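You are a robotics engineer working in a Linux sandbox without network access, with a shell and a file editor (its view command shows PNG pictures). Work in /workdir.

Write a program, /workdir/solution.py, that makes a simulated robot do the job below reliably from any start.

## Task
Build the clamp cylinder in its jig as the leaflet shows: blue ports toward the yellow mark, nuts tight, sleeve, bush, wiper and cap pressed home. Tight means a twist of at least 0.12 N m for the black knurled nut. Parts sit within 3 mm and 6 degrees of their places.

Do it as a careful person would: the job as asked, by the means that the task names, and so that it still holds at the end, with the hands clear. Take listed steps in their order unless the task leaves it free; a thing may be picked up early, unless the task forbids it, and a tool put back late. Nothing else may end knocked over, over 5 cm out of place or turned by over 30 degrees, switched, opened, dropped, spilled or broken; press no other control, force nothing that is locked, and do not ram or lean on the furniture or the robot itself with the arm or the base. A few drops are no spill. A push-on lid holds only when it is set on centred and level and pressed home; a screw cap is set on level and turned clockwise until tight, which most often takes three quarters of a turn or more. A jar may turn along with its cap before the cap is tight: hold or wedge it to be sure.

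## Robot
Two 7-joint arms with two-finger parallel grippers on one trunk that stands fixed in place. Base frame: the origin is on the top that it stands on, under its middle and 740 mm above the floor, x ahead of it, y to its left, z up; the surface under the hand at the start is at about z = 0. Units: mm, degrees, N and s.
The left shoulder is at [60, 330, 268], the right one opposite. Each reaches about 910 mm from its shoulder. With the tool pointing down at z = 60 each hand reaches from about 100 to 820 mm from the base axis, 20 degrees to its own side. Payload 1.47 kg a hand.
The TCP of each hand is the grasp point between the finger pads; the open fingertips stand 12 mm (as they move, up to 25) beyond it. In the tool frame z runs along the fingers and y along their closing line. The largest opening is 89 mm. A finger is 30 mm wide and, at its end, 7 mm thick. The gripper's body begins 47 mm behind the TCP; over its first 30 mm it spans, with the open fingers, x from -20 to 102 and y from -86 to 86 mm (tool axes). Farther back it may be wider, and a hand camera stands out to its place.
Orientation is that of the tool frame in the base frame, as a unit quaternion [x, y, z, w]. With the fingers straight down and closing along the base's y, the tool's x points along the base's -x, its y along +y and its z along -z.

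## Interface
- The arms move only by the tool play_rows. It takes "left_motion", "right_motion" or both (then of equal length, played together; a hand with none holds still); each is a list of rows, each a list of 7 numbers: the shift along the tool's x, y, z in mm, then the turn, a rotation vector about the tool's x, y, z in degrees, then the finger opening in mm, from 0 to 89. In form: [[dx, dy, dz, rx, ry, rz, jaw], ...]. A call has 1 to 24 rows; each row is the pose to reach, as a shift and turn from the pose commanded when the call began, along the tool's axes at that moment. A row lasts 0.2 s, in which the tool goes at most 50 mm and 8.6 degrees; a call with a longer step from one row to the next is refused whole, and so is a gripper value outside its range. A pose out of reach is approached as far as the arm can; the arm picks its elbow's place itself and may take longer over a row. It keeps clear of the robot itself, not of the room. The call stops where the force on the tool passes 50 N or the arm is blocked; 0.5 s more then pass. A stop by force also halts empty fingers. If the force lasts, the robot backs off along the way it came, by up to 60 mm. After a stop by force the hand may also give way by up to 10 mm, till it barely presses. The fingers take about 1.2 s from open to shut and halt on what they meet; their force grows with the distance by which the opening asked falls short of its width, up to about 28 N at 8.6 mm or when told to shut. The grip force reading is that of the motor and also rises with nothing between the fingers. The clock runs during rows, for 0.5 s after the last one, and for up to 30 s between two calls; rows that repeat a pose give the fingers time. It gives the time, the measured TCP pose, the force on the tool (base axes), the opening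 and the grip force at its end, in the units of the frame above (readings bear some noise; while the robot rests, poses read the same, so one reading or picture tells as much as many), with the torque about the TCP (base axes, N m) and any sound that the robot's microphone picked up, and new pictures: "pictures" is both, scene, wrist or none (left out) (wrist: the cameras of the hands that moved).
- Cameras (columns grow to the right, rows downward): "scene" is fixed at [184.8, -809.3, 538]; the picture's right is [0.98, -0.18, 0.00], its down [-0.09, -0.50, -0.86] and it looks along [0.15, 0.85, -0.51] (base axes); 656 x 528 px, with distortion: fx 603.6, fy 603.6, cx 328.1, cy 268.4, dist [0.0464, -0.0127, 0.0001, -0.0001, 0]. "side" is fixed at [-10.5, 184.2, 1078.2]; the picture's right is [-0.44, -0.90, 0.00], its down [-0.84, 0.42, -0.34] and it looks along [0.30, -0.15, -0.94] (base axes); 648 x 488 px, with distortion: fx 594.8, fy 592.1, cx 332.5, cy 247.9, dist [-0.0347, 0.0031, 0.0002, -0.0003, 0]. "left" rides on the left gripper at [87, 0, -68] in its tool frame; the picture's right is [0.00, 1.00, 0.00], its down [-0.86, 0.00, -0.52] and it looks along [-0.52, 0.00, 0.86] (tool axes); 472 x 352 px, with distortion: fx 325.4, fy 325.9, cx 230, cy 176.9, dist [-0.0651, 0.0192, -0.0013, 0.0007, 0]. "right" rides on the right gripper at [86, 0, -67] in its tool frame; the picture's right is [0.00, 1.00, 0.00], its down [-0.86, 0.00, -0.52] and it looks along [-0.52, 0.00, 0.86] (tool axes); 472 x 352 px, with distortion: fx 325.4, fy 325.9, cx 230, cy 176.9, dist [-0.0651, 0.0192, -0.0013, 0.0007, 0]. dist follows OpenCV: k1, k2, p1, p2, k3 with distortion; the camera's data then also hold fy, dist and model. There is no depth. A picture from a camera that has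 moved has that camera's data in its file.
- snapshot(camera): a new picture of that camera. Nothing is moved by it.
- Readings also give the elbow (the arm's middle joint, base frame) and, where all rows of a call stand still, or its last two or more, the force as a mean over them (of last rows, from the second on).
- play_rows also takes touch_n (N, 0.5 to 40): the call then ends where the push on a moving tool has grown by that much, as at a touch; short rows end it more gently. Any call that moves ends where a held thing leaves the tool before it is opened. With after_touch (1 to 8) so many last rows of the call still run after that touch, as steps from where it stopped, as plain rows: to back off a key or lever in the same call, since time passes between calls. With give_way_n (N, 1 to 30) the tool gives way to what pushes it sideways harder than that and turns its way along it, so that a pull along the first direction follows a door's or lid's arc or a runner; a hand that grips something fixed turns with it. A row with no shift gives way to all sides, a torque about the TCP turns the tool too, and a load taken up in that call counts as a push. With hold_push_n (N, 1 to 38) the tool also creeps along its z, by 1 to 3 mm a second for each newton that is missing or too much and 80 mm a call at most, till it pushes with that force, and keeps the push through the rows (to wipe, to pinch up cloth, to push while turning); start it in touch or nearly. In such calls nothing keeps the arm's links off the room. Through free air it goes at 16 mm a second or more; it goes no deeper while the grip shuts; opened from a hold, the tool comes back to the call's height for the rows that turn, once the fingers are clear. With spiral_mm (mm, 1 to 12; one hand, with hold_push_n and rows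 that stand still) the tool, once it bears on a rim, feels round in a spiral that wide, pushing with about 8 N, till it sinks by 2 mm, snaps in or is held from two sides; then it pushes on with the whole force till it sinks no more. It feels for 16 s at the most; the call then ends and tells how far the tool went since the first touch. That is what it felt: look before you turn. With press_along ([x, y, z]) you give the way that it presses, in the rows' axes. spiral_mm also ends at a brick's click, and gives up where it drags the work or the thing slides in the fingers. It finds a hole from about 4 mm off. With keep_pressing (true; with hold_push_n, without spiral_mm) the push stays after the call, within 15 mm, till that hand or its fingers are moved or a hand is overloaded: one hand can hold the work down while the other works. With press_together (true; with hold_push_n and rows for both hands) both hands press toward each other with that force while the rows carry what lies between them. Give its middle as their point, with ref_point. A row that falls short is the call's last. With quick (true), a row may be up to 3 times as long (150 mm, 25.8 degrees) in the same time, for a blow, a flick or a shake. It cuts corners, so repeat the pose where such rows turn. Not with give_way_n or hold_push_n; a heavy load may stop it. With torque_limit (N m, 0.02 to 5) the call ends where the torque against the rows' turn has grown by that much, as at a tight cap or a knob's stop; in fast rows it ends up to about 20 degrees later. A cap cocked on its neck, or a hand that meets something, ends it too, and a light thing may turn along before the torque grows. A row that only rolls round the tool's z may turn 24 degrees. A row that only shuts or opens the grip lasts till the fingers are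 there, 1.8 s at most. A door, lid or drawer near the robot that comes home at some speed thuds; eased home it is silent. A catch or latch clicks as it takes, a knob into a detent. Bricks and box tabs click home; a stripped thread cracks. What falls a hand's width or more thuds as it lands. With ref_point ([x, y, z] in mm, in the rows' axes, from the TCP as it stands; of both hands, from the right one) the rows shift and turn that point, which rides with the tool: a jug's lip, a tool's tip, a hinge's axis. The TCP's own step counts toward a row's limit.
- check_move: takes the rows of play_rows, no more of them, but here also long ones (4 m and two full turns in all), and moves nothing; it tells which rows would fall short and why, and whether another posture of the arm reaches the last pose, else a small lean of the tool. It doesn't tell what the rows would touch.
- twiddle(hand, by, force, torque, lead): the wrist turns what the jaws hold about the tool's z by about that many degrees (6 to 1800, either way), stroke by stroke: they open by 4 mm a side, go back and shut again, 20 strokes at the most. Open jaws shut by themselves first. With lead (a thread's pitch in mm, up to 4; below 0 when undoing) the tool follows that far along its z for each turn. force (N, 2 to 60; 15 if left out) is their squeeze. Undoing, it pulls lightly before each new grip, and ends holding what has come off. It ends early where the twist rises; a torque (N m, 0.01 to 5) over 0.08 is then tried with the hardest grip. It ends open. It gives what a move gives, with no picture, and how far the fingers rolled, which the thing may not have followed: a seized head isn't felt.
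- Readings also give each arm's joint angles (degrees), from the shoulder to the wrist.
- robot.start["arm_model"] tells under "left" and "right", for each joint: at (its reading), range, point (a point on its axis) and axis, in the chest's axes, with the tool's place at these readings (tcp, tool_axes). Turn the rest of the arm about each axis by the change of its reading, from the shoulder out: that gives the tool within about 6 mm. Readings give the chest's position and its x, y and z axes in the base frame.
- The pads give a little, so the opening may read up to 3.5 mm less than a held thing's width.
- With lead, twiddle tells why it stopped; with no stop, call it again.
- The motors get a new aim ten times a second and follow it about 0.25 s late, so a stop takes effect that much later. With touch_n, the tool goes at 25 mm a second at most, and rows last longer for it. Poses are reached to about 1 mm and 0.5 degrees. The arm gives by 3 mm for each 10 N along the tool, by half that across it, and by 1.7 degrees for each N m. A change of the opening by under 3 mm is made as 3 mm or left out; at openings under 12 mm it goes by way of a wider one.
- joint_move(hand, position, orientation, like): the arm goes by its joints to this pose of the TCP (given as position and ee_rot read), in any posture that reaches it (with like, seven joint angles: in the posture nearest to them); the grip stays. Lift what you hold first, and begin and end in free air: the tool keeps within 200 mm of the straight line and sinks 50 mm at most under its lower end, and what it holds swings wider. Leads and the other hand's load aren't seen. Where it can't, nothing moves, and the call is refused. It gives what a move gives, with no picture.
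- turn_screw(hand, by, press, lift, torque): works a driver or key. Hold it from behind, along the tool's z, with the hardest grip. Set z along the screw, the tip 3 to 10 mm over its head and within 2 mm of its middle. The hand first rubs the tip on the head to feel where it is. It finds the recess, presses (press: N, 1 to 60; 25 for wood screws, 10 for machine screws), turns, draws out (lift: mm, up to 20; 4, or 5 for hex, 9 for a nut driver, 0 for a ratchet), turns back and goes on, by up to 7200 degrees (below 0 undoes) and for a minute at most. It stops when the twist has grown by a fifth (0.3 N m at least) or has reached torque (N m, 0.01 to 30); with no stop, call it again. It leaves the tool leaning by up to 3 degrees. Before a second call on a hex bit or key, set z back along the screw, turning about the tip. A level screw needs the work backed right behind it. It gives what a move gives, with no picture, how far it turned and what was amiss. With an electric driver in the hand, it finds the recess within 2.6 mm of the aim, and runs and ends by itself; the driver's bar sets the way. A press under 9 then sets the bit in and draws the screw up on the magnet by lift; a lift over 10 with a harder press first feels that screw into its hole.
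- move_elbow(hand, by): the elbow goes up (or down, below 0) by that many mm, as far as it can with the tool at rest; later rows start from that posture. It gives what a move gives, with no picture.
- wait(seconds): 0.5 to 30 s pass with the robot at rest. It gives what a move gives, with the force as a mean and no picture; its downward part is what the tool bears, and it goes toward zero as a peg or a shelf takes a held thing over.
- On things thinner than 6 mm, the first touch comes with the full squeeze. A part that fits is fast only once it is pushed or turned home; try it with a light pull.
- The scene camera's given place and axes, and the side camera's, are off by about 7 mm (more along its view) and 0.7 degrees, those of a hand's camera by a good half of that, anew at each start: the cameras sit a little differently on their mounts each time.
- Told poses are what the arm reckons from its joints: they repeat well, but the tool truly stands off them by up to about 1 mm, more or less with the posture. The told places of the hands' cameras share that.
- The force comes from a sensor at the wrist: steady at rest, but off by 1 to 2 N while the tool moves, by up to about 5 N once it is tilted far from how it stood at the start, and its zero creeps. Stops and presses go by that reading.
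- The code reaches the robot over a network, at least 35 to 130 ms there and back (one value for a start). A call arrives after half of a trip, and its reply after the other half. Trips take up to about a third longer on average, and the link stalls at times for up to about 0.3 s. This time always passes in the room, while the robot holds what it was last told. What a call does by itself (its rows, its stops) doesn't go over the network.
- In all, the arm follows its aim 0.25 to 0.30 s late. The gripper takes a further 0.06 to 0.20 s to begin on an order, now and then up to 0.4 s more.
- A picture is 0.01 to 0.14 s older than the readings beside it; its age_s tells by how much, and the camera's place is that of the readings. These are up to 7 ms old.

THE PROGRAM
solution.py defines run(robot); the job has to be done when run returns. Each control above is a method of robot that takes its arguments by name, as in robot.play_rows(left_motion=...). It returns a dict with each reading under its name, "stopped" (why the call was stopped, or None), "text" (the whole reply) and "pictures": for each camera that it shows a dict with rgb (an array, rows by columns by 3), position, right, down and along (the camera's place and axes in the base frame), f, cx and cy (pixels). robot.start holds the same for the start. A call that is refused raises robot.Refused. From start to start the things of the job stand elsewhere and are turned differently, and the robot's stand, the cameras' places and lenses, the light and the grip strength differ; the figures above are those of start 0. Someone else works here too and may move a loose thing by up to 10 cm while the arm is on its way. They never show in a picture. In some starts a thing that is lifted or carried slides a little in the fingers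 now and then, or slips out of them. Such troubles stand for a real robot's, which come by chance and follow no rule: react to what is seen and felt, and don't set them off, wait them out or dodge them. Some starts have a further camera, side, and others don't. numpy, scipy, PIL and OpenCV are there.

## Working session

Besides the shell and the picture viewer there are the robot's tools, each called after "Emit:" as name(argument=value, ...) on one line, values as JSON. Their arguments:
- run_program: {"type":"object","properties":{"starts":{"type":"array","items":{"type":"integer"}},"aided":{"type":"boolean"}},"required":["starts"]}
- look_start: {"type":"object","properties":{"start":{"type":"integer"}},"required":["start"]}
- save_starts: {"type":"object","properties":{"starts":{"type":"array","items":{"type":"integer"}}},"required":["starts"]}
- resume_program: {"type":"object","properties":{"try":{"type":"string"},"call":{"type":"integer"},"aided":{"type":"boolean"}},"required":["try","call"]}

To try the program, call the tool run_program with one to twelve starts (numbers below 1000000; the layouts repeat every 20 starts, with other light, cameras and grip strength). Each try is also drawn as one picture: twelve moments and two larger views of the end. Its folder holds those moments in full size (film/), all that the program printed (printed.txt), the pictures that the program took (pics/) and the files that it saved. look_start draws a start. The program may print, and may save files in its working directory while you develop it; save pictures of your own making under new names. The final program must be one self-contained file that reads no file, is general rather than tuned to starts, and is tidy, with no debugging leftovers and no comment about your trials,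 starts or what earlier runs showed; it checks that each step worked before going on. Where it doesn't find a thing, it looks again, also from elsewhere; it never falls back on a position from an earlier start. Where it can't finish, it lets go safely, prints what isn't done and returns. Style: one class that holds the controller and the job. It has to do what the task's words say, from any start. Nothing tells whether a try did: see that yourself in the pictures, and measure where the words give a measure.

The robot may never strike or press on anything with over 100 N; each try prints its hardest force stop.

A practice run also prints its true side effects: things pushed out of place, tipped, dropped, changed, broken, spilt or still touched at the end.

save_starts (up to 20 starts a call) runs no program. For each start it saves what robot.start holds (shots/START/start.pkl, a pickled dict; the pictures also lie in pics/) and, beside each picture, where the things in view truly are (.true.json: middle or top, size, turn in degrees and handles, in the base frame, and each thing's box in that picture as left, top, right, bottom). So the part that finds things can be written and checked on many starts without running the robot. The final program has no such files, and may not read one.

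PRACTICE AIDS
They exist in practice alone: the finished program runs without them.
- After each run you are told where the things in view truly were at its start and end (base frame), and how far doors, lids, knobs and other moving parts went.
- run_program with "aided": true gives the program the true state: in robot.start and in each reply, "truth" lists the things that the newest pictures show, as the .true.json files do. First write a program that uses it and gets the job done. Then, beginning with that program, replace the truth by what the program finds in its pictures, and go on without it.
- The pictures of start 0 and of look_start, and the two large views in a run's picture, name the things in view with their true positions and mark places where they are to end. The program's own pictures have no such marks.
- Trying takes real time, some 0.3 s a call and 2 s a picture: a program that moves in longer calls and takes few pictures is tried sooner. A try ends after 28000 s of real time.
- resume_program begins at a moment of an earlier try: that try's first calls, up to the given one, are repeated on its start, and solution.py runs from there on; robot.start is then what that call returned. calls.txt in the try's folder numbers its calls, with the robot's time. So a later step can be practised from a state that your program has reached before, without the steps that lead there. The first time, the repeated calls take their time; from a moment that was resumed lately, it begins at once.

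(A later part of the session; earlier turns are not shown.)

View /workdir/runs/056_start58/film.png

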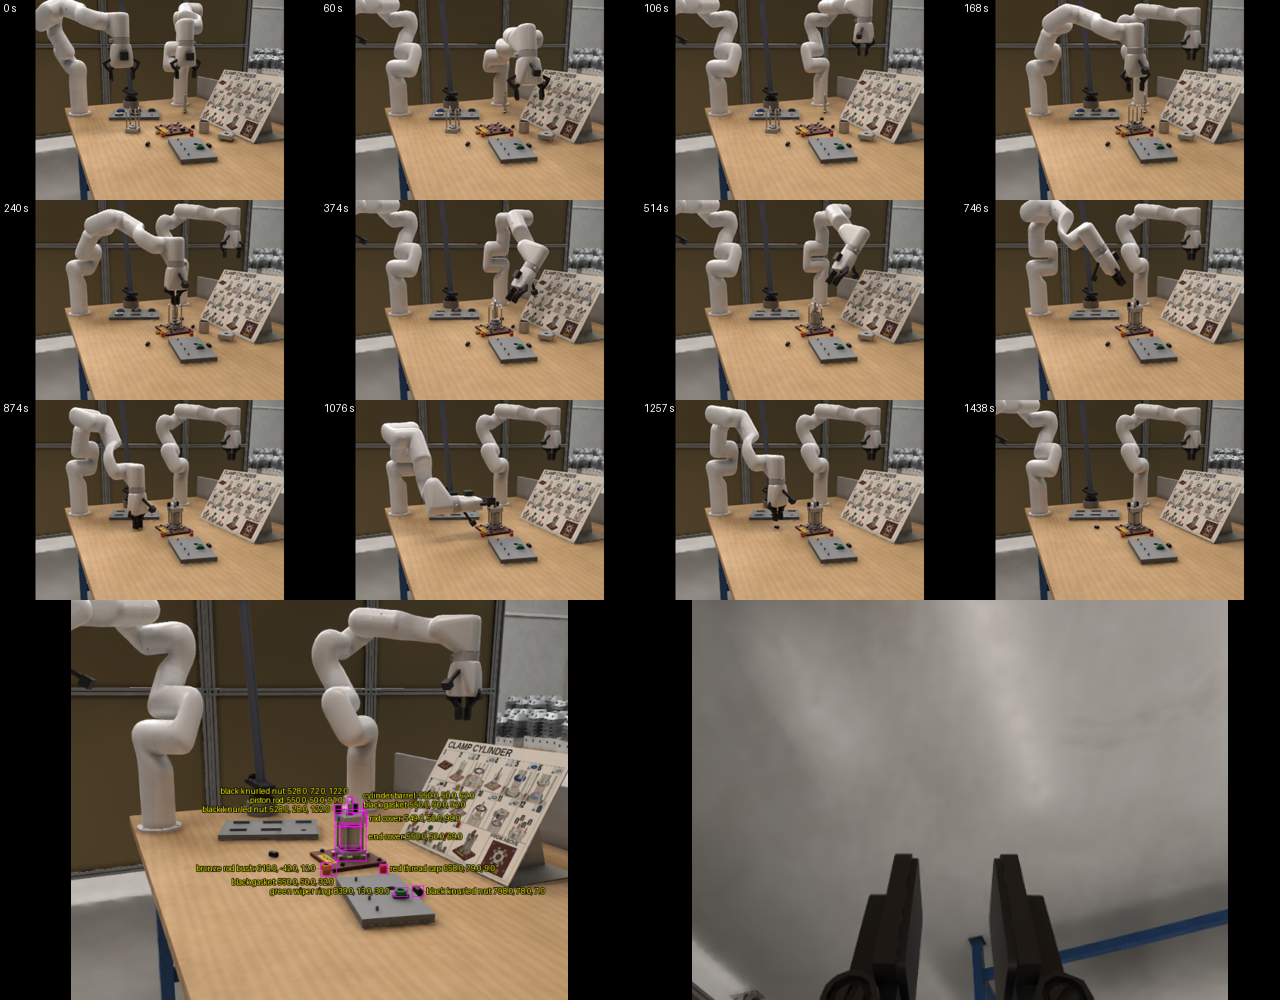

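```bash
cd /workdir; for r in runs/056_start52 runs/056_start54 runs/056_start48 runs/056_start49 runs/056_start44 runs/056_start59; do echo "== $r"; awk '/^install\(nut\)/{n++; print "nut",n} /^install\(bush/{exit} n>0 && /pick\(nut/{print} n>0 && /insert\(nut\)/{f=1} /put_aside\(\)|insert ->|sits\(/{if(f)print; f=0} f && /feel->/{print} n>0 && /SIGHT/{print}' $r/log.txt | cut -c1-170; done
```

```text
== runs/056_start52
nut 1
    pick(nut@[540.4 -95.1   7.8] z[-0.49, 0.87, 0.0], grasp(right yaw120 lean0 aside-6 d5.8 o28 c0.6)) t645
          feel->False to [ 425.6 -158.3  129.9] t 671.2 [ 426.4 -157.8  140.8] e [-0.1 -0.1  1.1] F [1.0, 2.4, -0.7] T [-0.07, -0.01, 0.19] w 14.8 
          feel->False to [ 426.1 -157.8  129.9] t 674.6 [ 425.9 -158.5  142.1] e [0.1 0.2 0.6] F [-0.7, 1.2, 1.9] T [-0.13, 0.02, 0.15] w 14.8 
          feel->False to [ 425.3 -159.6  129.9] t 678.0 [ 425.4 -159.2  143. ] e [0.  0.1 0.9] F [-0.9, 0.3, 2.2] T [-0.15, 0.03, 0.08] w 14.8 
          feel->False to [ 424.5 -158.   129.9] t 681.5 [ 423.8 -157.5  143. ] e [-0.1  0.   1. ] F [-1.3, 0.3, 2.4] T [-0.14, 0.02, 0.13] w 14.8 
          feel->False to [ 426.8 -158.6  129.9] t 684.9 [ 427.3 -158.3  141.9] e [-0.1  0.3  0.6] F [-1.8, 1.1, 2.1] T [-0.1, 0.04, 0.14] w 14.8 
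          feel->True to [ 426.3 -155.8  129.9] t 689.6 [ 426.2 -155.4  130. ] e [-0.1  0.4  0.1] F [0.3, -2.1, 0.4] T [-0.09, 0.0, 0.15] w 14.8 
        feel->True to [ 426.3 -155.8  147.9] t 690.9 [ 426.1 -154.8  147.8] e [-0.2  1.  -0.1] F [-1.1, 0.3, -1.0] T [-0.1, 0.02, 0.15] w 14.8 
    put_aside() t691
    pick(nut@[540.1 -95.    7.8] z[-0.87, -0.5, 0.0], grasp(left yaw30 lean0 aside-6 d5.8 o28 c0.7)) t705
          feel->False to [ 431.7 -161.3  129.8] t 733.0 [ 431.7 -161.1  142.3] e [-0.  -0.2  1.2] F [0.3, 1.2, 2.7] T [-0.01, 0.03, -0.08] w 14.8 
          feel->False to [ 432.4 -160.2  129.8] t 738.6 [ 432.4 -160.5  134.4] e [-0.1  0.1  1. ] F [1.1, -1.5, 2.3] T [-0.02, -0.04, -0.03] w 14.8 
  insert -> nut@[ 421.2 -178.1  122. ] z[0.0, 0.0, 1.0] cpu0.1
    SIGHT nut v 65 m0.89 t0 [0.6 1.  5.3] true [0.8 0.1 6. ] 0 -> (0, 0)
nut 2
    pick(nut@[ 377.7 -396.6   25.3] z[0.0, 1.0, -0.01], grasp(right yaw90 lean0 aside-6 d5.3 o28 c0.7)) t829
          feel->True to [ 381.6 -158.4  129.3] t 853.6 [ 382.1 -157.9  129.1] e [ 0.5  0.5 -0.2] F [0.8, 0.8, -0.8] T [-0.06, -0.02, 0.2] w 16.0 
        feel->True to [ 381.6 -158.4  147.3] t 854.9 [ 380.9 -158.6  147.1] e [-0.7 -0.2 -0.2] F [-1.1, 0.5, -0.7] T [-0.06, 0.01, 0.16] w 16.0 
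    put_aside() t855
    pick(nut@[315.1 -44.6   7.8] z[-0.51, -0.86, 0.0], grasp(right yaw-120 lean0 aside6 d5.8 o28 c0.6)) t869
          feel->False to [ 381.5 -159.1  130.4] t 890.6 [ 381.6 -158.5  140.3] e [-0.4  0.1  1.3] F [1.0, 1.3, 0.6] T [-0.09, -0.02, 0.23] w 14.8 
          feel->False to [ 382.1 -158.8  130.4] t 894.0 [ 381.5 -158.9  140.7] e [-0.4 -0.   1.1] F [1.1, 1.2, 2.6] T [-0.12, -0.02, 0.18] w 14.8 
          feel->False to [ 382.8 -158.6  130.4] t 897.5 [ 382.4 -158.8  140.2] e [ 0.1 -0.2  0.6] F [-1.4, 2.6, 1.6] T [-0.15, 0.04, 0.15] w 14.8 
          feel->False to [ 382.6 -157.9  130.4] t 903.2 [ 382.6 -157.4  132.6] e [0.1 0.2 1. ] F [-2.0, 2.5, 2.4] T [-0.23, 0.15, 0.16] w 14.8 
        feel->True to [ 382.5 -157.6  148.4] t 904.4 [ 382.8 -158.3  148.4] e [ 0.3 -0.7  0. ] F [-1.0, 0.3, -0.5] T [-0.04, 0.0, 0.14] w 14.8 
    put_aside() t904
    pick(nut@[315.5 -44.9   7.8] z[0.5, 0.86, 0.0], grasp(right yaw240 lean0 aside-6 d5.8 o28 c0.6)) t916
          feel->False to [ 381.4 -159.2  129.9] t 939.3 [ 381.7 -158.6  142.3] e [-0.1 -0.1  1.1] F [0.8, 2.6, 2.3] T [-0.03, -0.03, 0.17] w 14.8 
          feel->False to [ 381.8 -158.6  129.9] t 942.7 [ 381.4 -159.   142.6] e [0.2 0.2 0.6] F [-0.6, 1.2, 1.9] T [-0.12, 0.01, 0.19] w 14.8 
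          feel->False to [ 381.1 -160.4  129.9] t 946.1 [ 381.8 -160.2  143.5] e [0.1 0.  1. ] F [-1.4, 0.6, 2.7] T [-0.11, 0.02, 0.18] w 14.8 
          feel->False to [ 380.3 -158.9  129.9] t 949.5 [ 379.7 -159.2  143.2] e [-0.   0.1  1. ] F [-1.2, 0.5, 3.0] T [-0.1, 0.01, 0.14] w 14.8 
          feel->False to [ 382.6 -159.5  129.9] t 953.0 [ 383.  -159.1  142.5] e [0.1 0.2 0.7] F [-1.0, 1.5, 2.2] T [-0.07, 0.02, 0.15] w 14.8 
          feel->True to [ 382.1 -156.7  129.9] t 955.9 [ 382.1 -157.1  129.8] e [-0.  -0.4 -0.1] F [-1.0, 0.5, -0.7] T [-0.07, 0.0, 0.17] w 14.8 
        feel->True to [ 382.1 -156.7  147.9] t 957.2 [ 382.1 -157.2  147.5] e [-0.  -0.5 -0.4] F [-1.0, 0.4, -0.9] T [-0.09, 0.01, 0.14] w 14.8 
    put_aside() t957
    pick(nut@[315.2 -44.6   7.8] z[-0.5, -0.87, 0.0], grasp(right yaw-120 lean0 aside6 d5.8 o28 c0.6)) t972
          feel->False to [ 381.4 -159.4  130.6] t 993.0 [ 381.8 -158.6  141. ] e [0.3 0.3 0.5] F [-0.2, 1.0, 1.9] T [-0.1, -0.01, 0.21] w 14.8 
          feel->False to [ 381.1 -160.6  130.6] t 996.4 [ 381.2 -160.5  142.3] e [0.1 0.  0.9] F [-1.3, 0.6, 3.0] T [-0.09, 0.02, 0.13] w 14.8 
          feel->False to [ 381.7 -158.1  130.6] t 999.9 [ 381.9 -158.2  140.6] e [0.3 0.1 0.5] F [-0.2, 0.8, 1.9] T [-0.13, -0.01, 0.19] w 14.8 
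          feel->False to [ 382.6 -159.7  130.6] t 1003.3 [ 382.3 -159.5  141.7] e [0.2 0.4 0.6] F [-1.0, 1.4, 2.2] T [-0.08, 0.0, 0.19] w 14.8 
          feel->False to [ 380.2 -159.1  130.6] t 1006.8 [ 381.4 -158.1  141. ] e [0.  0.  0.9] F [1.1, 2.4, 3.1] T [-0.09, -0.04, 0.21] w 14.8 
          feel->False to [ 380.7 -161.9  130.6] t 1010.2 [ 380.4 -162.4  142.2] e [-0.  -0.   0.9] F [-1.4, 0.6, 2.6] T [-0.08, 0.01, 0.16] w 14.8 
          feel->False to [ 382.1 -156.9  130.6] t 1014.1 [ 382.1 -157.5  133.3] e [-0.3 -0.2  1. ] F [1.3, -1.1, 2.5] T [-0.14, 0.01, 0.19] w 14.8 
  insert -> nut@[ 377.2 -178.2  122. ] z[0.0, 0.0, 1.0] cpu0.2
    SIGHT nut v 74 m0.89 t0 [0.  0.5 5.4] true [0.8 0.2 6. ] 0 -> (0, 0)
nut 3
    pick(nut@[ 221.3 -288.6    8.3] z[0.83, 0.56, 0.03], grasp(right yaw214 lean-30 aside10 d4.4 o28 c2.8)) t1101
    put_aside() t1118
    pick(nut@[239.9 -90.    7.8] z[0.5, 0.87, 0.0], grasp(right yaw240 lean0 aside-6 d5.8 o28 c0.7)) t1130
          feel->False to [ 430.6 -239.   129.9] t 1154.3 [ 431.4 -239.3  134. ] e [ 0.1 -0.1  1. ] F [3.4, 0.6, 2.4] T [0.16, 0.06, 0.34] w 14.8 
  insert -> nut@[ 421.3 -222.1  122. ] z[0.0, 0.0, 1.0] cpu0.1
    SIGHT nut v 79 m0.89 t0 [0.1 0.9 5.5] true [ 0.7 44.1  0. ] 0 -> (0, 0)
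nut 4
    pick(nut@[ 282.1 -621.3    7.8] z[0.11, 0.99, -0.01], grasp(right yaw84 lean0 aside-6 d5.8 o28 c0.6)) t1247
          feel->True to [ 381.7 -240.9  129.5] t 1272.9 [ 381.8 -241.   130.2] e [ 0.1 -0.1  0.7] F [1.7, 2.1, -1.3] T [0.14, 0.05, 0.33] w 16.0 
        feel->True to [ 381.7 -240.9  147.5] t 1274.2 [ 381.8 -241.   147.8] e [ 0.1 -0.1  0.3] F [1.4, 1.9, -1.4] T [0.16, 0.06, 0.29] w 16.0 
    put_aside() t1274
    pick(nut@[300.6 -44.8   7.8] z[-0.5, -0.87, 0.0], grasp(right yaw-120 lean0 aside6 d5.8 o28 c0.6)) t1287
          feel->False to [ 386.4 -238.9  130. ] t 1309.4 [ 387.1 -239.5  132.9] e [ 0.  -0.2  1. ] F [3.6, 0.8, 2.1] T [0.22, 0.12, 0.33] w 14.8 
  insert -> nut@[ 377.3 -222.2  122. ] z[0.0, 0.0, 1.0] cpu0.1
    SIGHT nut v 84 m0.89 t0 [-0.1  0.7  5.5] true [0.7 0.2 6. ] 0 -> (0, 0)
== runs/056_start54
nut 1
    pick(nut@[434.9 259.9   7.8] z[-1.0, 0.0, 0.0], grasp(left yaw180 lean0 aside6 d5.8 o28 c0.6)) t649
    pick(nut@[436.  259.4  10.1] z[-0.0, 0.0, 1.0], grasp(left yaw495 lean0 aside0 d6.5 o28 c0.0)) t654
          feel->True to [322.8 126.5 142.8] t 676.9 [323.2 126.8 143. ] e [0.4 0.3 0.2] F [0.0, -0.1, 0.3] T [0.03, 0.0, 0.01] w 14.8 
        feel->True to [322.8 126.5 160.8] t 678.3 [322.7 127.  161. ] e [-0.1  0.5  0.2] F [0.1, 0.0, 0.0] T [0.03, 0.01, 0.0] w 14.8 
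    put_aside() t678
    pick(nut@[360.2 324.9   7.8] z[0.0, 1.0, 0.0], grasp(left yaw90 lean0 aside-6 d5.8 o28 c0.9)) t691
    pick(nut@[477.6 300.3   8.4] z[0.99, -0.17, 0.02], grasp(left yaw170 lean15 aside-10 d3.5 o28 c4.1)) t721
          feel->True to [480.8 300.2  31.4] t 734.5 [480.1 299.3  31.5] e [-0.7 -0.9  0.1] F [0.0, 0.1, 0.3] T [0.01, 0.01, 0.0] w 28.0 
          feel->True to [322.7 102.9 127.9] t 748.9 [322.3 102.7 128. ] e [-0.4 -0.2  0.1] F [-0.5, 0.8, 0.5] T [0.01, 0.01, 0.0] w 14.8 
        feel->True to [322.7 102.9 145.9] t 750.2 [322.3 102.9 145.9] e [-0.4 -0.   0. ] F [-0.1, -0.1, -0.1] T [-0.01, -0.01, -0.05] w 14.8 
    put_aside() t750
    pick(nut@[410.1   9.7   7.8] z[-0.87, 0.5, 0.0], grasp(left yaw150 lean0 aside6 d5.8 o28 c0.6)) t764
          feel->False to [288.5 109.6 130.4] t 791.7 [287.9 109.8 133. ] e [-0.2  0.1  1. ] F [-2.6, -1.2, 4.1] T [0.16, -0.01, -0.03] w 14.8 
  insert -> nut@[278.6 127.  122. ] z[0.0, 0.0, 1.0] cpu0.1
    SIGHT nut v 74 m0.87 t0 [ 0.4 -0.2  5.7] true [-0.6  1.   6. ] 0 -> (0, 0)
nut 2
    pick(nut@[ 323.7 -113.1    8.7] z[0.88, 0.47, -0.0], grasp(left yaw208 lean0 aside-6 d6.5 o28 c0.6)) t881
          feel->True to [327.5 108.6 129.1] t 905.6 [327.1 108.4 129. ] e [-0.4 -0.2 -0.1] F [-0.2, -0.2, -0.1] T [-0.03, -0.02, -0.02] w 16.0 
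        feel->True to [327.5 108.6 147.1] t 907.2 [327.  108.4 147.5] e [-0.5 -0.2  0.4] F [-0.1, -0.4, 0.1] T [-0.03, -0.01, -0.03] w 16.0 
    put_aside() t907
    pick(nut@[384.7  -4.4   7.8] z[-0.5, 0.86, 0.0], grasp(right yaw300 lean0 aside-6 d5.8 o28 c0.6)) t922
          feel->False to [332.2 110.6 128.8] t 953.5 [332.2 110.8 132.7] e [-0.   0.1  1. ] F [1.4, -1.5, 3.8] T [-0.1, -0.11, 0.21] w 14.8 
  insert -> nut@[322.6 127.  122. ] z[0.0, 0.0, 1.0] cpu0.1
    SIGHT nut v 79 m0.64 t0 [-0.  -0.7  5.7] true [-0.6  1.   6. ] 0 -> (0, 0)
nut 3
    pick(nut@[ 400.3 -175.4    7.8] z[0.87, 0.5, 0.0], grasp(left yaw210 lean0 aside-6 d5.8 o28 c0.6)) t1045
          feel->False to [336.8 184.6 129.9] t 1077.0 [337.  184.9 140.3] e [0.  0.3 0.5] F [0.1, 2.4, 4.3] T [0.16, -0.13, 0.08] w 14.8 
          feel->True to [337.7 185.6 129.9] t 1080.0 [337.5 185.6 129.8] e [-0.2  0.  -0.1] F [0.1, 0.6, 1.3] T [0.17, -0.17, 0.06] w 14.8 
        feel->True to [337.7 185.6 147.9] t 1081.5 [337.4 185.5 147.9] e [-0.3 -0.1  0. ] F [0.1, 0.4, 1.2] T [0.17, -0.16, 0.04] w 14.8 
    put_aside() t1082
    pick(nut@[ 399.9 -179.9    7.8] z[-0.5, 0.87, 0.0], grasp(left yaw120 lean0 aside6 d5.8 o28 c0.6)) t1097
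          feel->False to [288.8 188.  129.8] t 1123.2 [289.1 188.5 139.9] e [ 0.1 -0.   1. ] F [-0.9, 3.8, 5.4] T [0.18, -0.07, 0.01] w 14.8 
          feel->False to [288.6 188.7 129.8] t 1129.1 [288.7 189.1 132.4] e [0.1 0.  1.1] F [0.3, 4.3, 5.4] T [0.11, -0.01, 0.03] w 14.8 
  insert -> nut@[278.6 171.  122. ] z[0.0, 0.0, 1.0] cpu0.1
    SIGHT nut v 84 m0.89 t0 [ 0.3 -0.2  5.8] true [-0.6  1.   6. ] 0 -> (0, 0)
nut 4
      pick(nut@[435.3 259.9  10. ] z[0.0, 0.0, -1.0], grasp(left yaw105 lean-30 aside-6 d2.9 o28 c1.8)) t1217
    pick(nut@[409.8  10.2   7.8] z[0.5, 0.87, 0.0], grasp(left yaw240 lean0 aside-6 d5.8 o28 c0.7)) t1281
          feel->False to [336.6 184.5 129.6] t 1309.9 [336.8 185.3 134.4] e [0.  0.2 1. ] F [0.4, 4.1, 5.9] T [0.19, -0.14, -0.04] w 14.8 
  insert -> nut@[322.6 171.  122. ] z[0.0, 0.0, 1.0] cpu0.1
    SIGHT nut v 89 m0.69 t0 [-0.1 -0.8  5.6] true [ -0.6 -43.    0. ] 0 -> (0, 0)
== runs/056_start48
nut 1
    pick(nut@[346.3  45.    8.1] z[-0.06, 1.0, -0.02], grasp(left yaw94 lean0 aside-6 d6.1 o22 c1.4)) t852
          feel->True to [373.8 109.7 129.8] t 881.9 [374.1 109.7 130.2] e [0.3 0.  0.4] F [-0.4, 0.5, 0.2] T [-0.12, 0.02, 0.02] w 16.1 
        feel->True to [373.8 109.7 147.8] t 883.3 [374.  109.8 147.9] e [0.2 0.1 0.1] F [-0.2, 0.2, 0.0] T [-0.05, 0.02, -0.02] w 16.1 
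    put_aside() t883
    pick(nut@[475.8 -54.9   7.8] z[-0.86, 0.5, 0.0], grasp(right yaw330 lean0 aside-6 d5.8 o28 c0.7)) t896
          feel->False to [382.8 111.8 130.1] t 924.5 [383.2 112.4 142.8] e [-0.1  0.1  0.9] F [0.5, -1.3, 2.3] T [0.09, 0.07, 0.01] w 14.7 
          feel->False to [383.5 110.7 130.1] t 928.3 [383.2 110.4 141.1] e [-0.1 -0.   1. ] F [0.6, -1.7, 2.4] T [0.08, 0.07, 0.04] w 14.7 
          feel->False to [382.2 112.9 130.1] t 932.0 [382.  113.2 142.9] e [-0.   0.   0.9] F [0.4, -1.2, 2.3] T [0.09, 0.07, 0.02] w 14.7 
          feel->False to [383.9 112.4 130.1] t 935.7 [384.  112.7 142.8] e [0.  0.1 1. ] F [0.5, -1.3, 2.4] T [0.08, 0.08, -0.02] w 14.7 
          feel->False to [381.8 111.2 130.2] t 939.4 [382.  110.7 142.1] e [ 0.1 -0.1  0.8] F [0.8, -1.5, 1.6] T [0.05, 0.03, -0.02] w 14.7 
          feel->False to [384.1 109.5 130.1] t 943.5 [383.1 110.1 133.6] e [-0.1  0.2  0.9] F [-1.4, -1.2, 2.5] T [0.04, 0.07, 0.04] w 14.7 
  insert -> nut@[373.4 128.7 122. ] z[0.0, 0.0, 1.0] cpu0.2
    SIGHT nut v 70 m0.71 t0 [0.4 0.6 6.3] true [-1.4 -0.7  6. ] 0 -> (0, 0)
nut 2
    pick(nut@[387.6  39.1   8.1] z[0.95, 0.32, 0.03], grasp(left yaw198 lean0 aside-6 d6.1 o28 c0.6)) t1036
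          feel->False to [334.7 110.4 129.6] t 1062.6 [334.3 110.1 134.3] e [ 0.  -0.1  1. ] F [-3.1, 1.4, 3.8] T [0.0, 0.0, 0.07] w 16.1 
  insert -> nut@[329.4 128.5 122. ] z[0.0, 0.0, 1.0] cpu0.2
    SIGHT nut v 73 m0.84 t0 [-0.1  0.5  5.4] true [42.6 -0.5  0. ] 0 -> (0, 0)
nut 3
    pick(nut@[287.8 -29.2  25.6] z[0.82, 0.57, 0.0], grasp(left yaw35 lean0 aside-6 d5.6 o28 c0.7)) t1152
          feel->False to [383.3 189.9 129.4] t 1179.6 [383.3 189.8 140. ] e [ 0.3 -0.1  0.7] F [-1.7, 1.7, 3.3] T [0.03, 0.02, -0.01] w 15.7 
          feel->True to [382.7 190.3 129.4] t 1184.6 [382.8 190.1 129.5] e [ 0.1 -0.2  0.1] F [-0.4, 0.5, 0.2] T [0.08, -0.04, 0.06] w 15.7 
        feel->True to [382.7 190.3 147.4] t 1186.0 [382.8 190.7 147. ] e [ 0.1  0.4 -0.4] F [0.0, 0.4, 0.0] T [0.02, -0.01, 0.06] w 15.7 
    put_aside() t1186
    pick(nut@[ 485.3 -160.1    7.8] z[-0.5, 0.87, 0.0], grasp(left yaw120 lean0 aside6 d5.8 o28 c0.6)) t1200
          feel->False to [339.3 189.6 130. ] t 1222.3 [339.1 189.6 143.1] e [-0.2  0.1  0.6] F [-1.2, 0.8, 2.7] T [0.02, 0.04, -0.02] w 14.7 
          feel->False to [338.6 188.5 130. ] t 1225.9 [339.2 188.7 143.7] e [-0.1 -0.1  0.9] F [-0.1, 3.1, 3.9] T [0.02, 0.03, 0.02] w 14.7 
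          feel->False to [338.6 189.2 130. ] t 1229.6 [338.1 189.1 142.9] e [-0.  -0.   0.8] F [0.0, 2.1, 1.5] T [0.12, -0.06, 0.01] w 14.7 
          feel->False to [340.3 189.1 130. ] t 1233.2 [339.6 188.8 143.9] e [-0.2 -0.   0.7] F [-1.5, 1.3, 3.1] T [0.02, 0.04, 0.04] w 14.7 
          feel->False to [338.2 190.2 130. ] t 1237.3 [338.6 190.3 135.5] e [0.1 0.  1. ] F [-0.4, 1.1, 4.1] T [-0.02, -0.01, 0.06] w 14.7 
  insert -> nut@[329.2 172.5 122. ] z[0.0, 0.0, 1.0] cpu0.2
    SIGHT nut v 78 m0.89 t0 [0.5 1.1 5.5] true [-1.2 -0.5  6. ] 0 -> (0, 0)
nut 4
    pick(nut@[ 395.2 -194.6    7.8] z[-0.5, 0.87, 0.0], grasp(left yaw120 lean0 aside-6 d5.8 o28 c0.6)) t1326
          feel->True to [383.6 190.5 130.3] t 1353.3 [383.7 190.3 130.5] e [ 0.1 -0.2  0.2] F [-1.5, 1.4, 0.3] T [0.05, 0.0, 0.01] w 14.7 
        feel->True to [383.6 190.5 148.3] t 1354.7 [383.8 190.4 148.3] e [ 0.2 -0.1 -0. ] F [0.2, 0.2, -0.3] T [-0.01, 0.01, 0.01] w 14.7 
    put_aside() t1355
    pick(nut@[ 399.9 -185.2    7.8] z[-0.5, 0.87, 0.0], grasp(left yaw120 lean0 aside6 d5.8 o28 c0.6)) t1369
          feel->False to [382.9 189.3 130. ] t 1393.3 [382.5 189.2 134.3] e [ 0.1 -0.1  1. ] F [-2.0, 2.7, 4.5] T [-0.01, 0.05, -0.03] w 14.7 
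  insert -> nut@[373.2 172.7 122. ] z[0.0, 0.0, 1.0] cpu0.1
    SIGHT nut v 83 m0.60 t0 [0.8 0.7 5.5] true [-1.2 -0.7  6. ] 0 -> (0, 0)
== runs/056_start49
nut 1
    pick(nut@[484.7 121.1   7.5] z[0.97, -0.24, -0.0], grasp(left yaw166 lean0 aside6 d5.5 o28 c0.6)) t530
          feel->False to [333.5 109.1 130.2] t 554.9 [333.3 108.6 133.8] e [-0.1 -0.1  1. ] F [-0.6, -1.6, 3.1] T [0.05, 0.04, 0.13] w 16.0 
  insert -> nut@[327.8 128.3 122. ] z[0.0, 0.0, 1.0] cpu0.2
    SIGHT nut v 57 m0.84 t0 [ 0.9 -0.6  5.7] true [ 0.2 -0.3  6. ] 0 -> (0, 0)
nut 2
    pick(nut@[360.1 -30.1   7.8] z[0.87, 0.5, 0.0], grasp(left yaw210 lean0 aside-6 d5.8 o28 c0.6)) t646
          feel->True to [372.4 108.8 129.8] t 672.3 [372.2 108.8 129.7] e [-0.2 -0.  -0.1] F [0.2, -1.8, -0.3] T [0.03, 0.01, 0.13] w 14.8 
        feel->True to [372.4 108.8 147.8] t 673.7 [371.9 109.5 147.8] e [-0.5  0.7  0. ] F [0.4, 0.3, -0.6] T [0.03, 0.01, 0.1] w 14.8 
    put_aside() t674
    pick(nut@[359.9 -30.1   7.8] z[-0.5, 0.86, 0.0], grasp(right yaw300 lean0 aside-6 d5.8 o28 c0.6)) t688
          feel->False to [385.3 114.6 129.6] t 716.4 [385.8 114.3 134.3] e [ 0.1 -0.1  0.9] F [1.2, -0.4, 2.4] T [0.1, 0.04, 0.02] w 14.8 
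  insert -> nut@[371.8 128.4 122. ] z[0.0, 0.0, 1.0] cpu0.1
    SIGHT nut v 62 m0.62 t0 [-0.4 -0.1  5.8] true [ 0.2 -0.4  6. ] 0 -> (0, 0)
nut 3
    pick(nut@[168.5 143.    7.6] z[0.99, 0.1, -0.0], grasp(left yaw6 lean30 aside-10 d3.6 o28 c3.5)) t810
          feel->True to [389.3 189.2 126. ] t 837.0 [389.8 189.3 125.9] e [ 0.5  0.1 -0.1] F [0.3, 0.4, -0.4] T [-0.03, 0.04, 0.06] w 16.0 
        feel->True to [389.3 189.2 144. ] t 838.4 [389.1 189.1 143.4] e [-0.2 -0.1 -0.6] F [0.3, 0.4, -0.5] T [-0.04, 0.06, 0.04] w 16.0 
    put_aside() t838
    pick(nut@[ 320.3 -100.3    7.8] z[0.5, -0.87, 0.0], grasp(left yaw120 lean0 aside-6 d5.8 o28 c0.6)) t850
          feel->False to [382.  189.  129.7] t 877.2 [382.  189.  133.8] e [ 0. -0.  1.] F [0.1, 1.1, 3.3] T [-0.01, 0.06, 0.03] w 14.8 
  insert -> nut@[371.8 172.4 122. ] z[0.0, 0.0, 1.0] cpu0.1
    SIGHT nut v 67 m0.56 t0 [ 0.3 -0.6  5.4] true [ 0.2 -0.4  6. ] 0 -> (0, 0)
nut 4
    pick(nut@[ 170.1 -196.8    7.8] z[0.14, 0.99, 0.0], grasp(left yaw82 lean50 aside-10 d3.0 o28 c6.2)) t970
          feel->True to [328.3 193.9 134.7] t 997.4 [328.5 193.9 134.2] e [ 0.2  0.  -0.5] F [0.1, 0.4, -1.0] T [-0.09, 0.02, 0.03] w 16.0 
        feel->True to [328.3 193.9 152.7] t 998.8 [327.5 194.  152.4] e [-0.8  0.1 -0.3] F [0.1, 0.4, -1.0] T [-0.07, 0.03, 0.02] w 16.0 
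    put_aside() t999
    pick(nut@[ 300.3 -150.5    7.8] z[-0.86, -0.5, 0.0], grasp(left yaw-150 lean0 aside6 d5.8 o28 c0.7)) t1013
          feel->False to [337.8 188.7 130.6] t 1039.5 [337.9 189.1 133.3] e [0.  0.2 1. ] F [0.2, 3.3, 3.1] T [-0.07, 0.12, 0.01] w 14.8 
  insert -> nut@[327.8 172.3 122. ] z[0.0, 0.0, 1.0] cpu0.1
    SIGHT nut v 72 m0.89 t0 [ 0.8 -0.3  6. ] true [44.2 -0.3  0. ] 0 -> (0, 0)
== runs/056_start44
nut 1
    pick(nut@[489.8 149.8   7.8] z[0.34, 0.94, 0.0], grasp(right yaw250 lean0 aside-6 d5.8 o28 c0.6)) t738
          feel->False to [435.4 -35.8 129.5] t 764.4 [435.5 -36.1 133.6] e [ 0.1 -0.1  0.9] F [-1.7, -1.0, 2.6] T [-0.02, 0.04, -0.15] w 14.8 
  insert -> nut@[422.1 -22.2 122. ] z[0.0, 0.0, 1.0] cpu0.2
    SIGHT nut v 69 m0.85 t0 [-0.3 -0.2  5.8] true [-0.1  0.2  6. ] 0 -> (0, 0)
nut 2
    pick(nut@[ 521.  -181.9    8.1] z[0.22, 0.98, -0.0], grasp(right yaw257 lean0 aside-6 d6.1 o28 c0.5)) t858
          feel->False to [359.8  26.5 129.6] t 885.9 [359.7  26.8 133.1] e [-0.   0.1  1. ] F [-2.3, 0.1, 2.8] T [0.0, -0.06, -0.06] w 16.1 
  insert -> nut@[378.   21.8 122. ] z[0.0, 0.0, 1.0] cpu0.2
    SIGHT nut v 72 m0.65 t0 [-0.1 -0.1  5.8] true [ 44.  -43.8   0. ] 0 -> (0, 0)
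nut 3
    pick(nut@[ 260.5 -173.6   26.6] z[0.93, 0.37, 0.0], grasp(left yaw202 lean0 aside-6 d6.5 o28 c0.5)) t981
          feel->True to [436.1  35.7 129.5] t 1011.8 [436.6  35.5 129.7] e [ 0.5 -0.2  0.2] F [-0.1, 0.3, 0.9] T [0.11, -0.09, 0.0] w 16.1 
        feel->True to [436.1  35.7 147.5] t 1013.2 [436.4  35.3 148.1] e [ 0.3 -0.4  0.6] F [0.4, 0.1, 0.5] T [0.08, -0.08, 0.0] w 16.1 
    put_aside() t1013
    pick(nut@[215.3 -60.2   7.8] z[-0.49, 0.87, 0.0], grasp(left yaw120 lean0 aside6 d5.8 o28 c0.6)) t1027
          feel->False to [436.2  35.9 129.8] t 1049.7 [436.4  36.1 133.1] e [0.1 0.  1. ] F [0.2, 2.4, 4.0] T [0.02, -0.01, 0.0] w 14.8 
  insert -> nut@[422.   21.8 122. ] z[0.0, 0.0, 1.0] cpu0.1
    SIGHT nut v 77 m0.69 t0 [-0.2  0.1  5.9] true [-0.   0.2  6. ] 0 -> (0, 0)
nut 4
    pick(nut@[ 131.1 -174.1   10.4] z[0.0, 0.0, 1.0], grasp(right yaw180 lean-30 aside10 d6.5 o28 c3.6)) t1141
          feel->False to [378.4 -21.5 144.6] t 1175.6 [378.8 -21.3 148.7] e [ 0.  -0.2  1. ] F [-0.5, 1.9, 1.5] T [0.06, -0.15, 0.05] w 15.1 
  insert -> nut@[378.1 -22.2 122. ] z[0.0, 0.0, 1.0] cpu0.1
    SIGHT nut v 80 m0.83 t0 [-0.1 -0.   5.7] true [-0.1  0.2  6. ] 0 -> (0, 0)
== runs/056_start59
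nut 1
    pick(nut@[437.3  90.2   7.6] z[0.76, 0.65, 0.0], grasp(left yaw221 lean0 aside-6 d5.6 o28 c0.6)) t613
          feel->False to [383.2 158.4 130. ] t 645.1 [383.1 158.8 134.1] e [-0.   0.1  1. ] F [-0.7, 0.3, 3.0] T [0.14, 0.01, 0.03] w 16.0 
  insert -> nut@[378.5 177.5 122. ] z[0.0, 0.0, 1.0] cpu0.2
    SIGHT nut v 65 m0.80 t0 [-0.9  0.3  5.7] true [-0.5  0.5  6. ] 0 -> (0, 0)
nut 2
    pick(nut@[207.2  24.8   8.1] z[0.27, 0.96, 0.0], grasp(left yaw74 lean0 aside-6 d6.1 o28 c0.7)) t739
          feel->True to [427.  159.3 129.5] t 767.3 [427.8 159.6 129.4] e [ 0.8  0.3 -0.1] F [-0.6, 0.8, -0.5] T [0.06, 0.02, 0.07] w 16.0 
        feel->True to [427.  159.3 147.5] t 768.7 [427.4 159.7 147.3] e [ 0.4  0.4 -0.2] F [-0.2, 0.8, -0.4] T [0.08, 0.03, 0.07] w 16.0 
    put_aside() t769
    pick(nut@[155.2  45.    7.8] z[-0.5, 0.86, 0.0], grasp(right yaw300 lean0 aside-6 d5.8 o28 c0.6)) t782
          feel->False to [432.8 160.2 129.5] t 811.4 [432.7 160.5 133.3] e [-0.   0.1  1. ] F [-1.1, -0.3, 1.9] T [0.06, 0.17, -0.01] w 14.8 
  insert -> nut@[422.5 177.5 122. ] z[0.0, 0.0, 1.0] cpu0.1
    SIGHT nut v 70 m0.58 t0 [-0.4  0.5  6.1] true [-44.5   0.5   0. ] 0 -> (0, 0)
nut 3
    pick(nut@[397.7 -98.7   7.7] z[-0.7, 0.72, -0.02], grasp(left yaw134 lean0 aside-10 d5.7 o22 c2.2)) t908
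          feel->False to [431.8 238.8 134.2] t 935.0 [432.4 239.1 138.8] e [0.1 0.1 1. ] F [0.6, 3.1, 2.6] T [-0.15, 0.07, -0.09] w 14.8 
  insert -> nut@[422.5 221.5 122. ] z[0.0, 0.0, 1.0] cpu0.1
    SIGHT nut v 73 m0.78 t0 [-0.2  0.2  5.8] true [-0.5  0.5  6. ] 0 -> (0, 0)
nut 4
    pick(nut@[ 507.5 -157.2    8.1] z[0.98, 0.19, -0.0], grasp(left yaw11 lean0 aside-6 d6.1 o28 c0.9)) t1034
          feel->True to [382.9 240.  130. ] t 1062.7 [383.1 239.6 129.8] e [ 0.2 -0.4 -0.2] F [0.5, 0.1, -0.9] T [-0.1, 0.02, -0.14] w 16.0 
        feel->True to [382.9 240.  148. ] t 1064.1 [382.9 239.7 147.8] e [ 0.  -0.3 -0.2] F [0.4, 0.4, -1.2] T [-0.14, 0.03, -0.13] w 16.0 
    put_aside() t1064
    pick(nut@[529.9 -74.5   7.8] z[-0.86, 0.5, 0.0], grasp(left yaw150 lean0 aside6 d5.8 o28 c0.6)) t1078
          feel->False to [387.7 238.6 130. ] t 1100.8 [388.1 239.1 133.5] e [0.  0.1 1. ] F [0.8, 2.6, 3.0] T [-0.13, 0.12, -0.13] w 14.8 
  insert -> nut@[378.5 221.5 122. ] z[0.0, 0.0, 1.0] cpu0.1
    SIGHT nut v 78 m0.87 t0 [-0.5  0.2  5.8] true [-0.5  0.5  6. ] 0 -> (0, 0)
```

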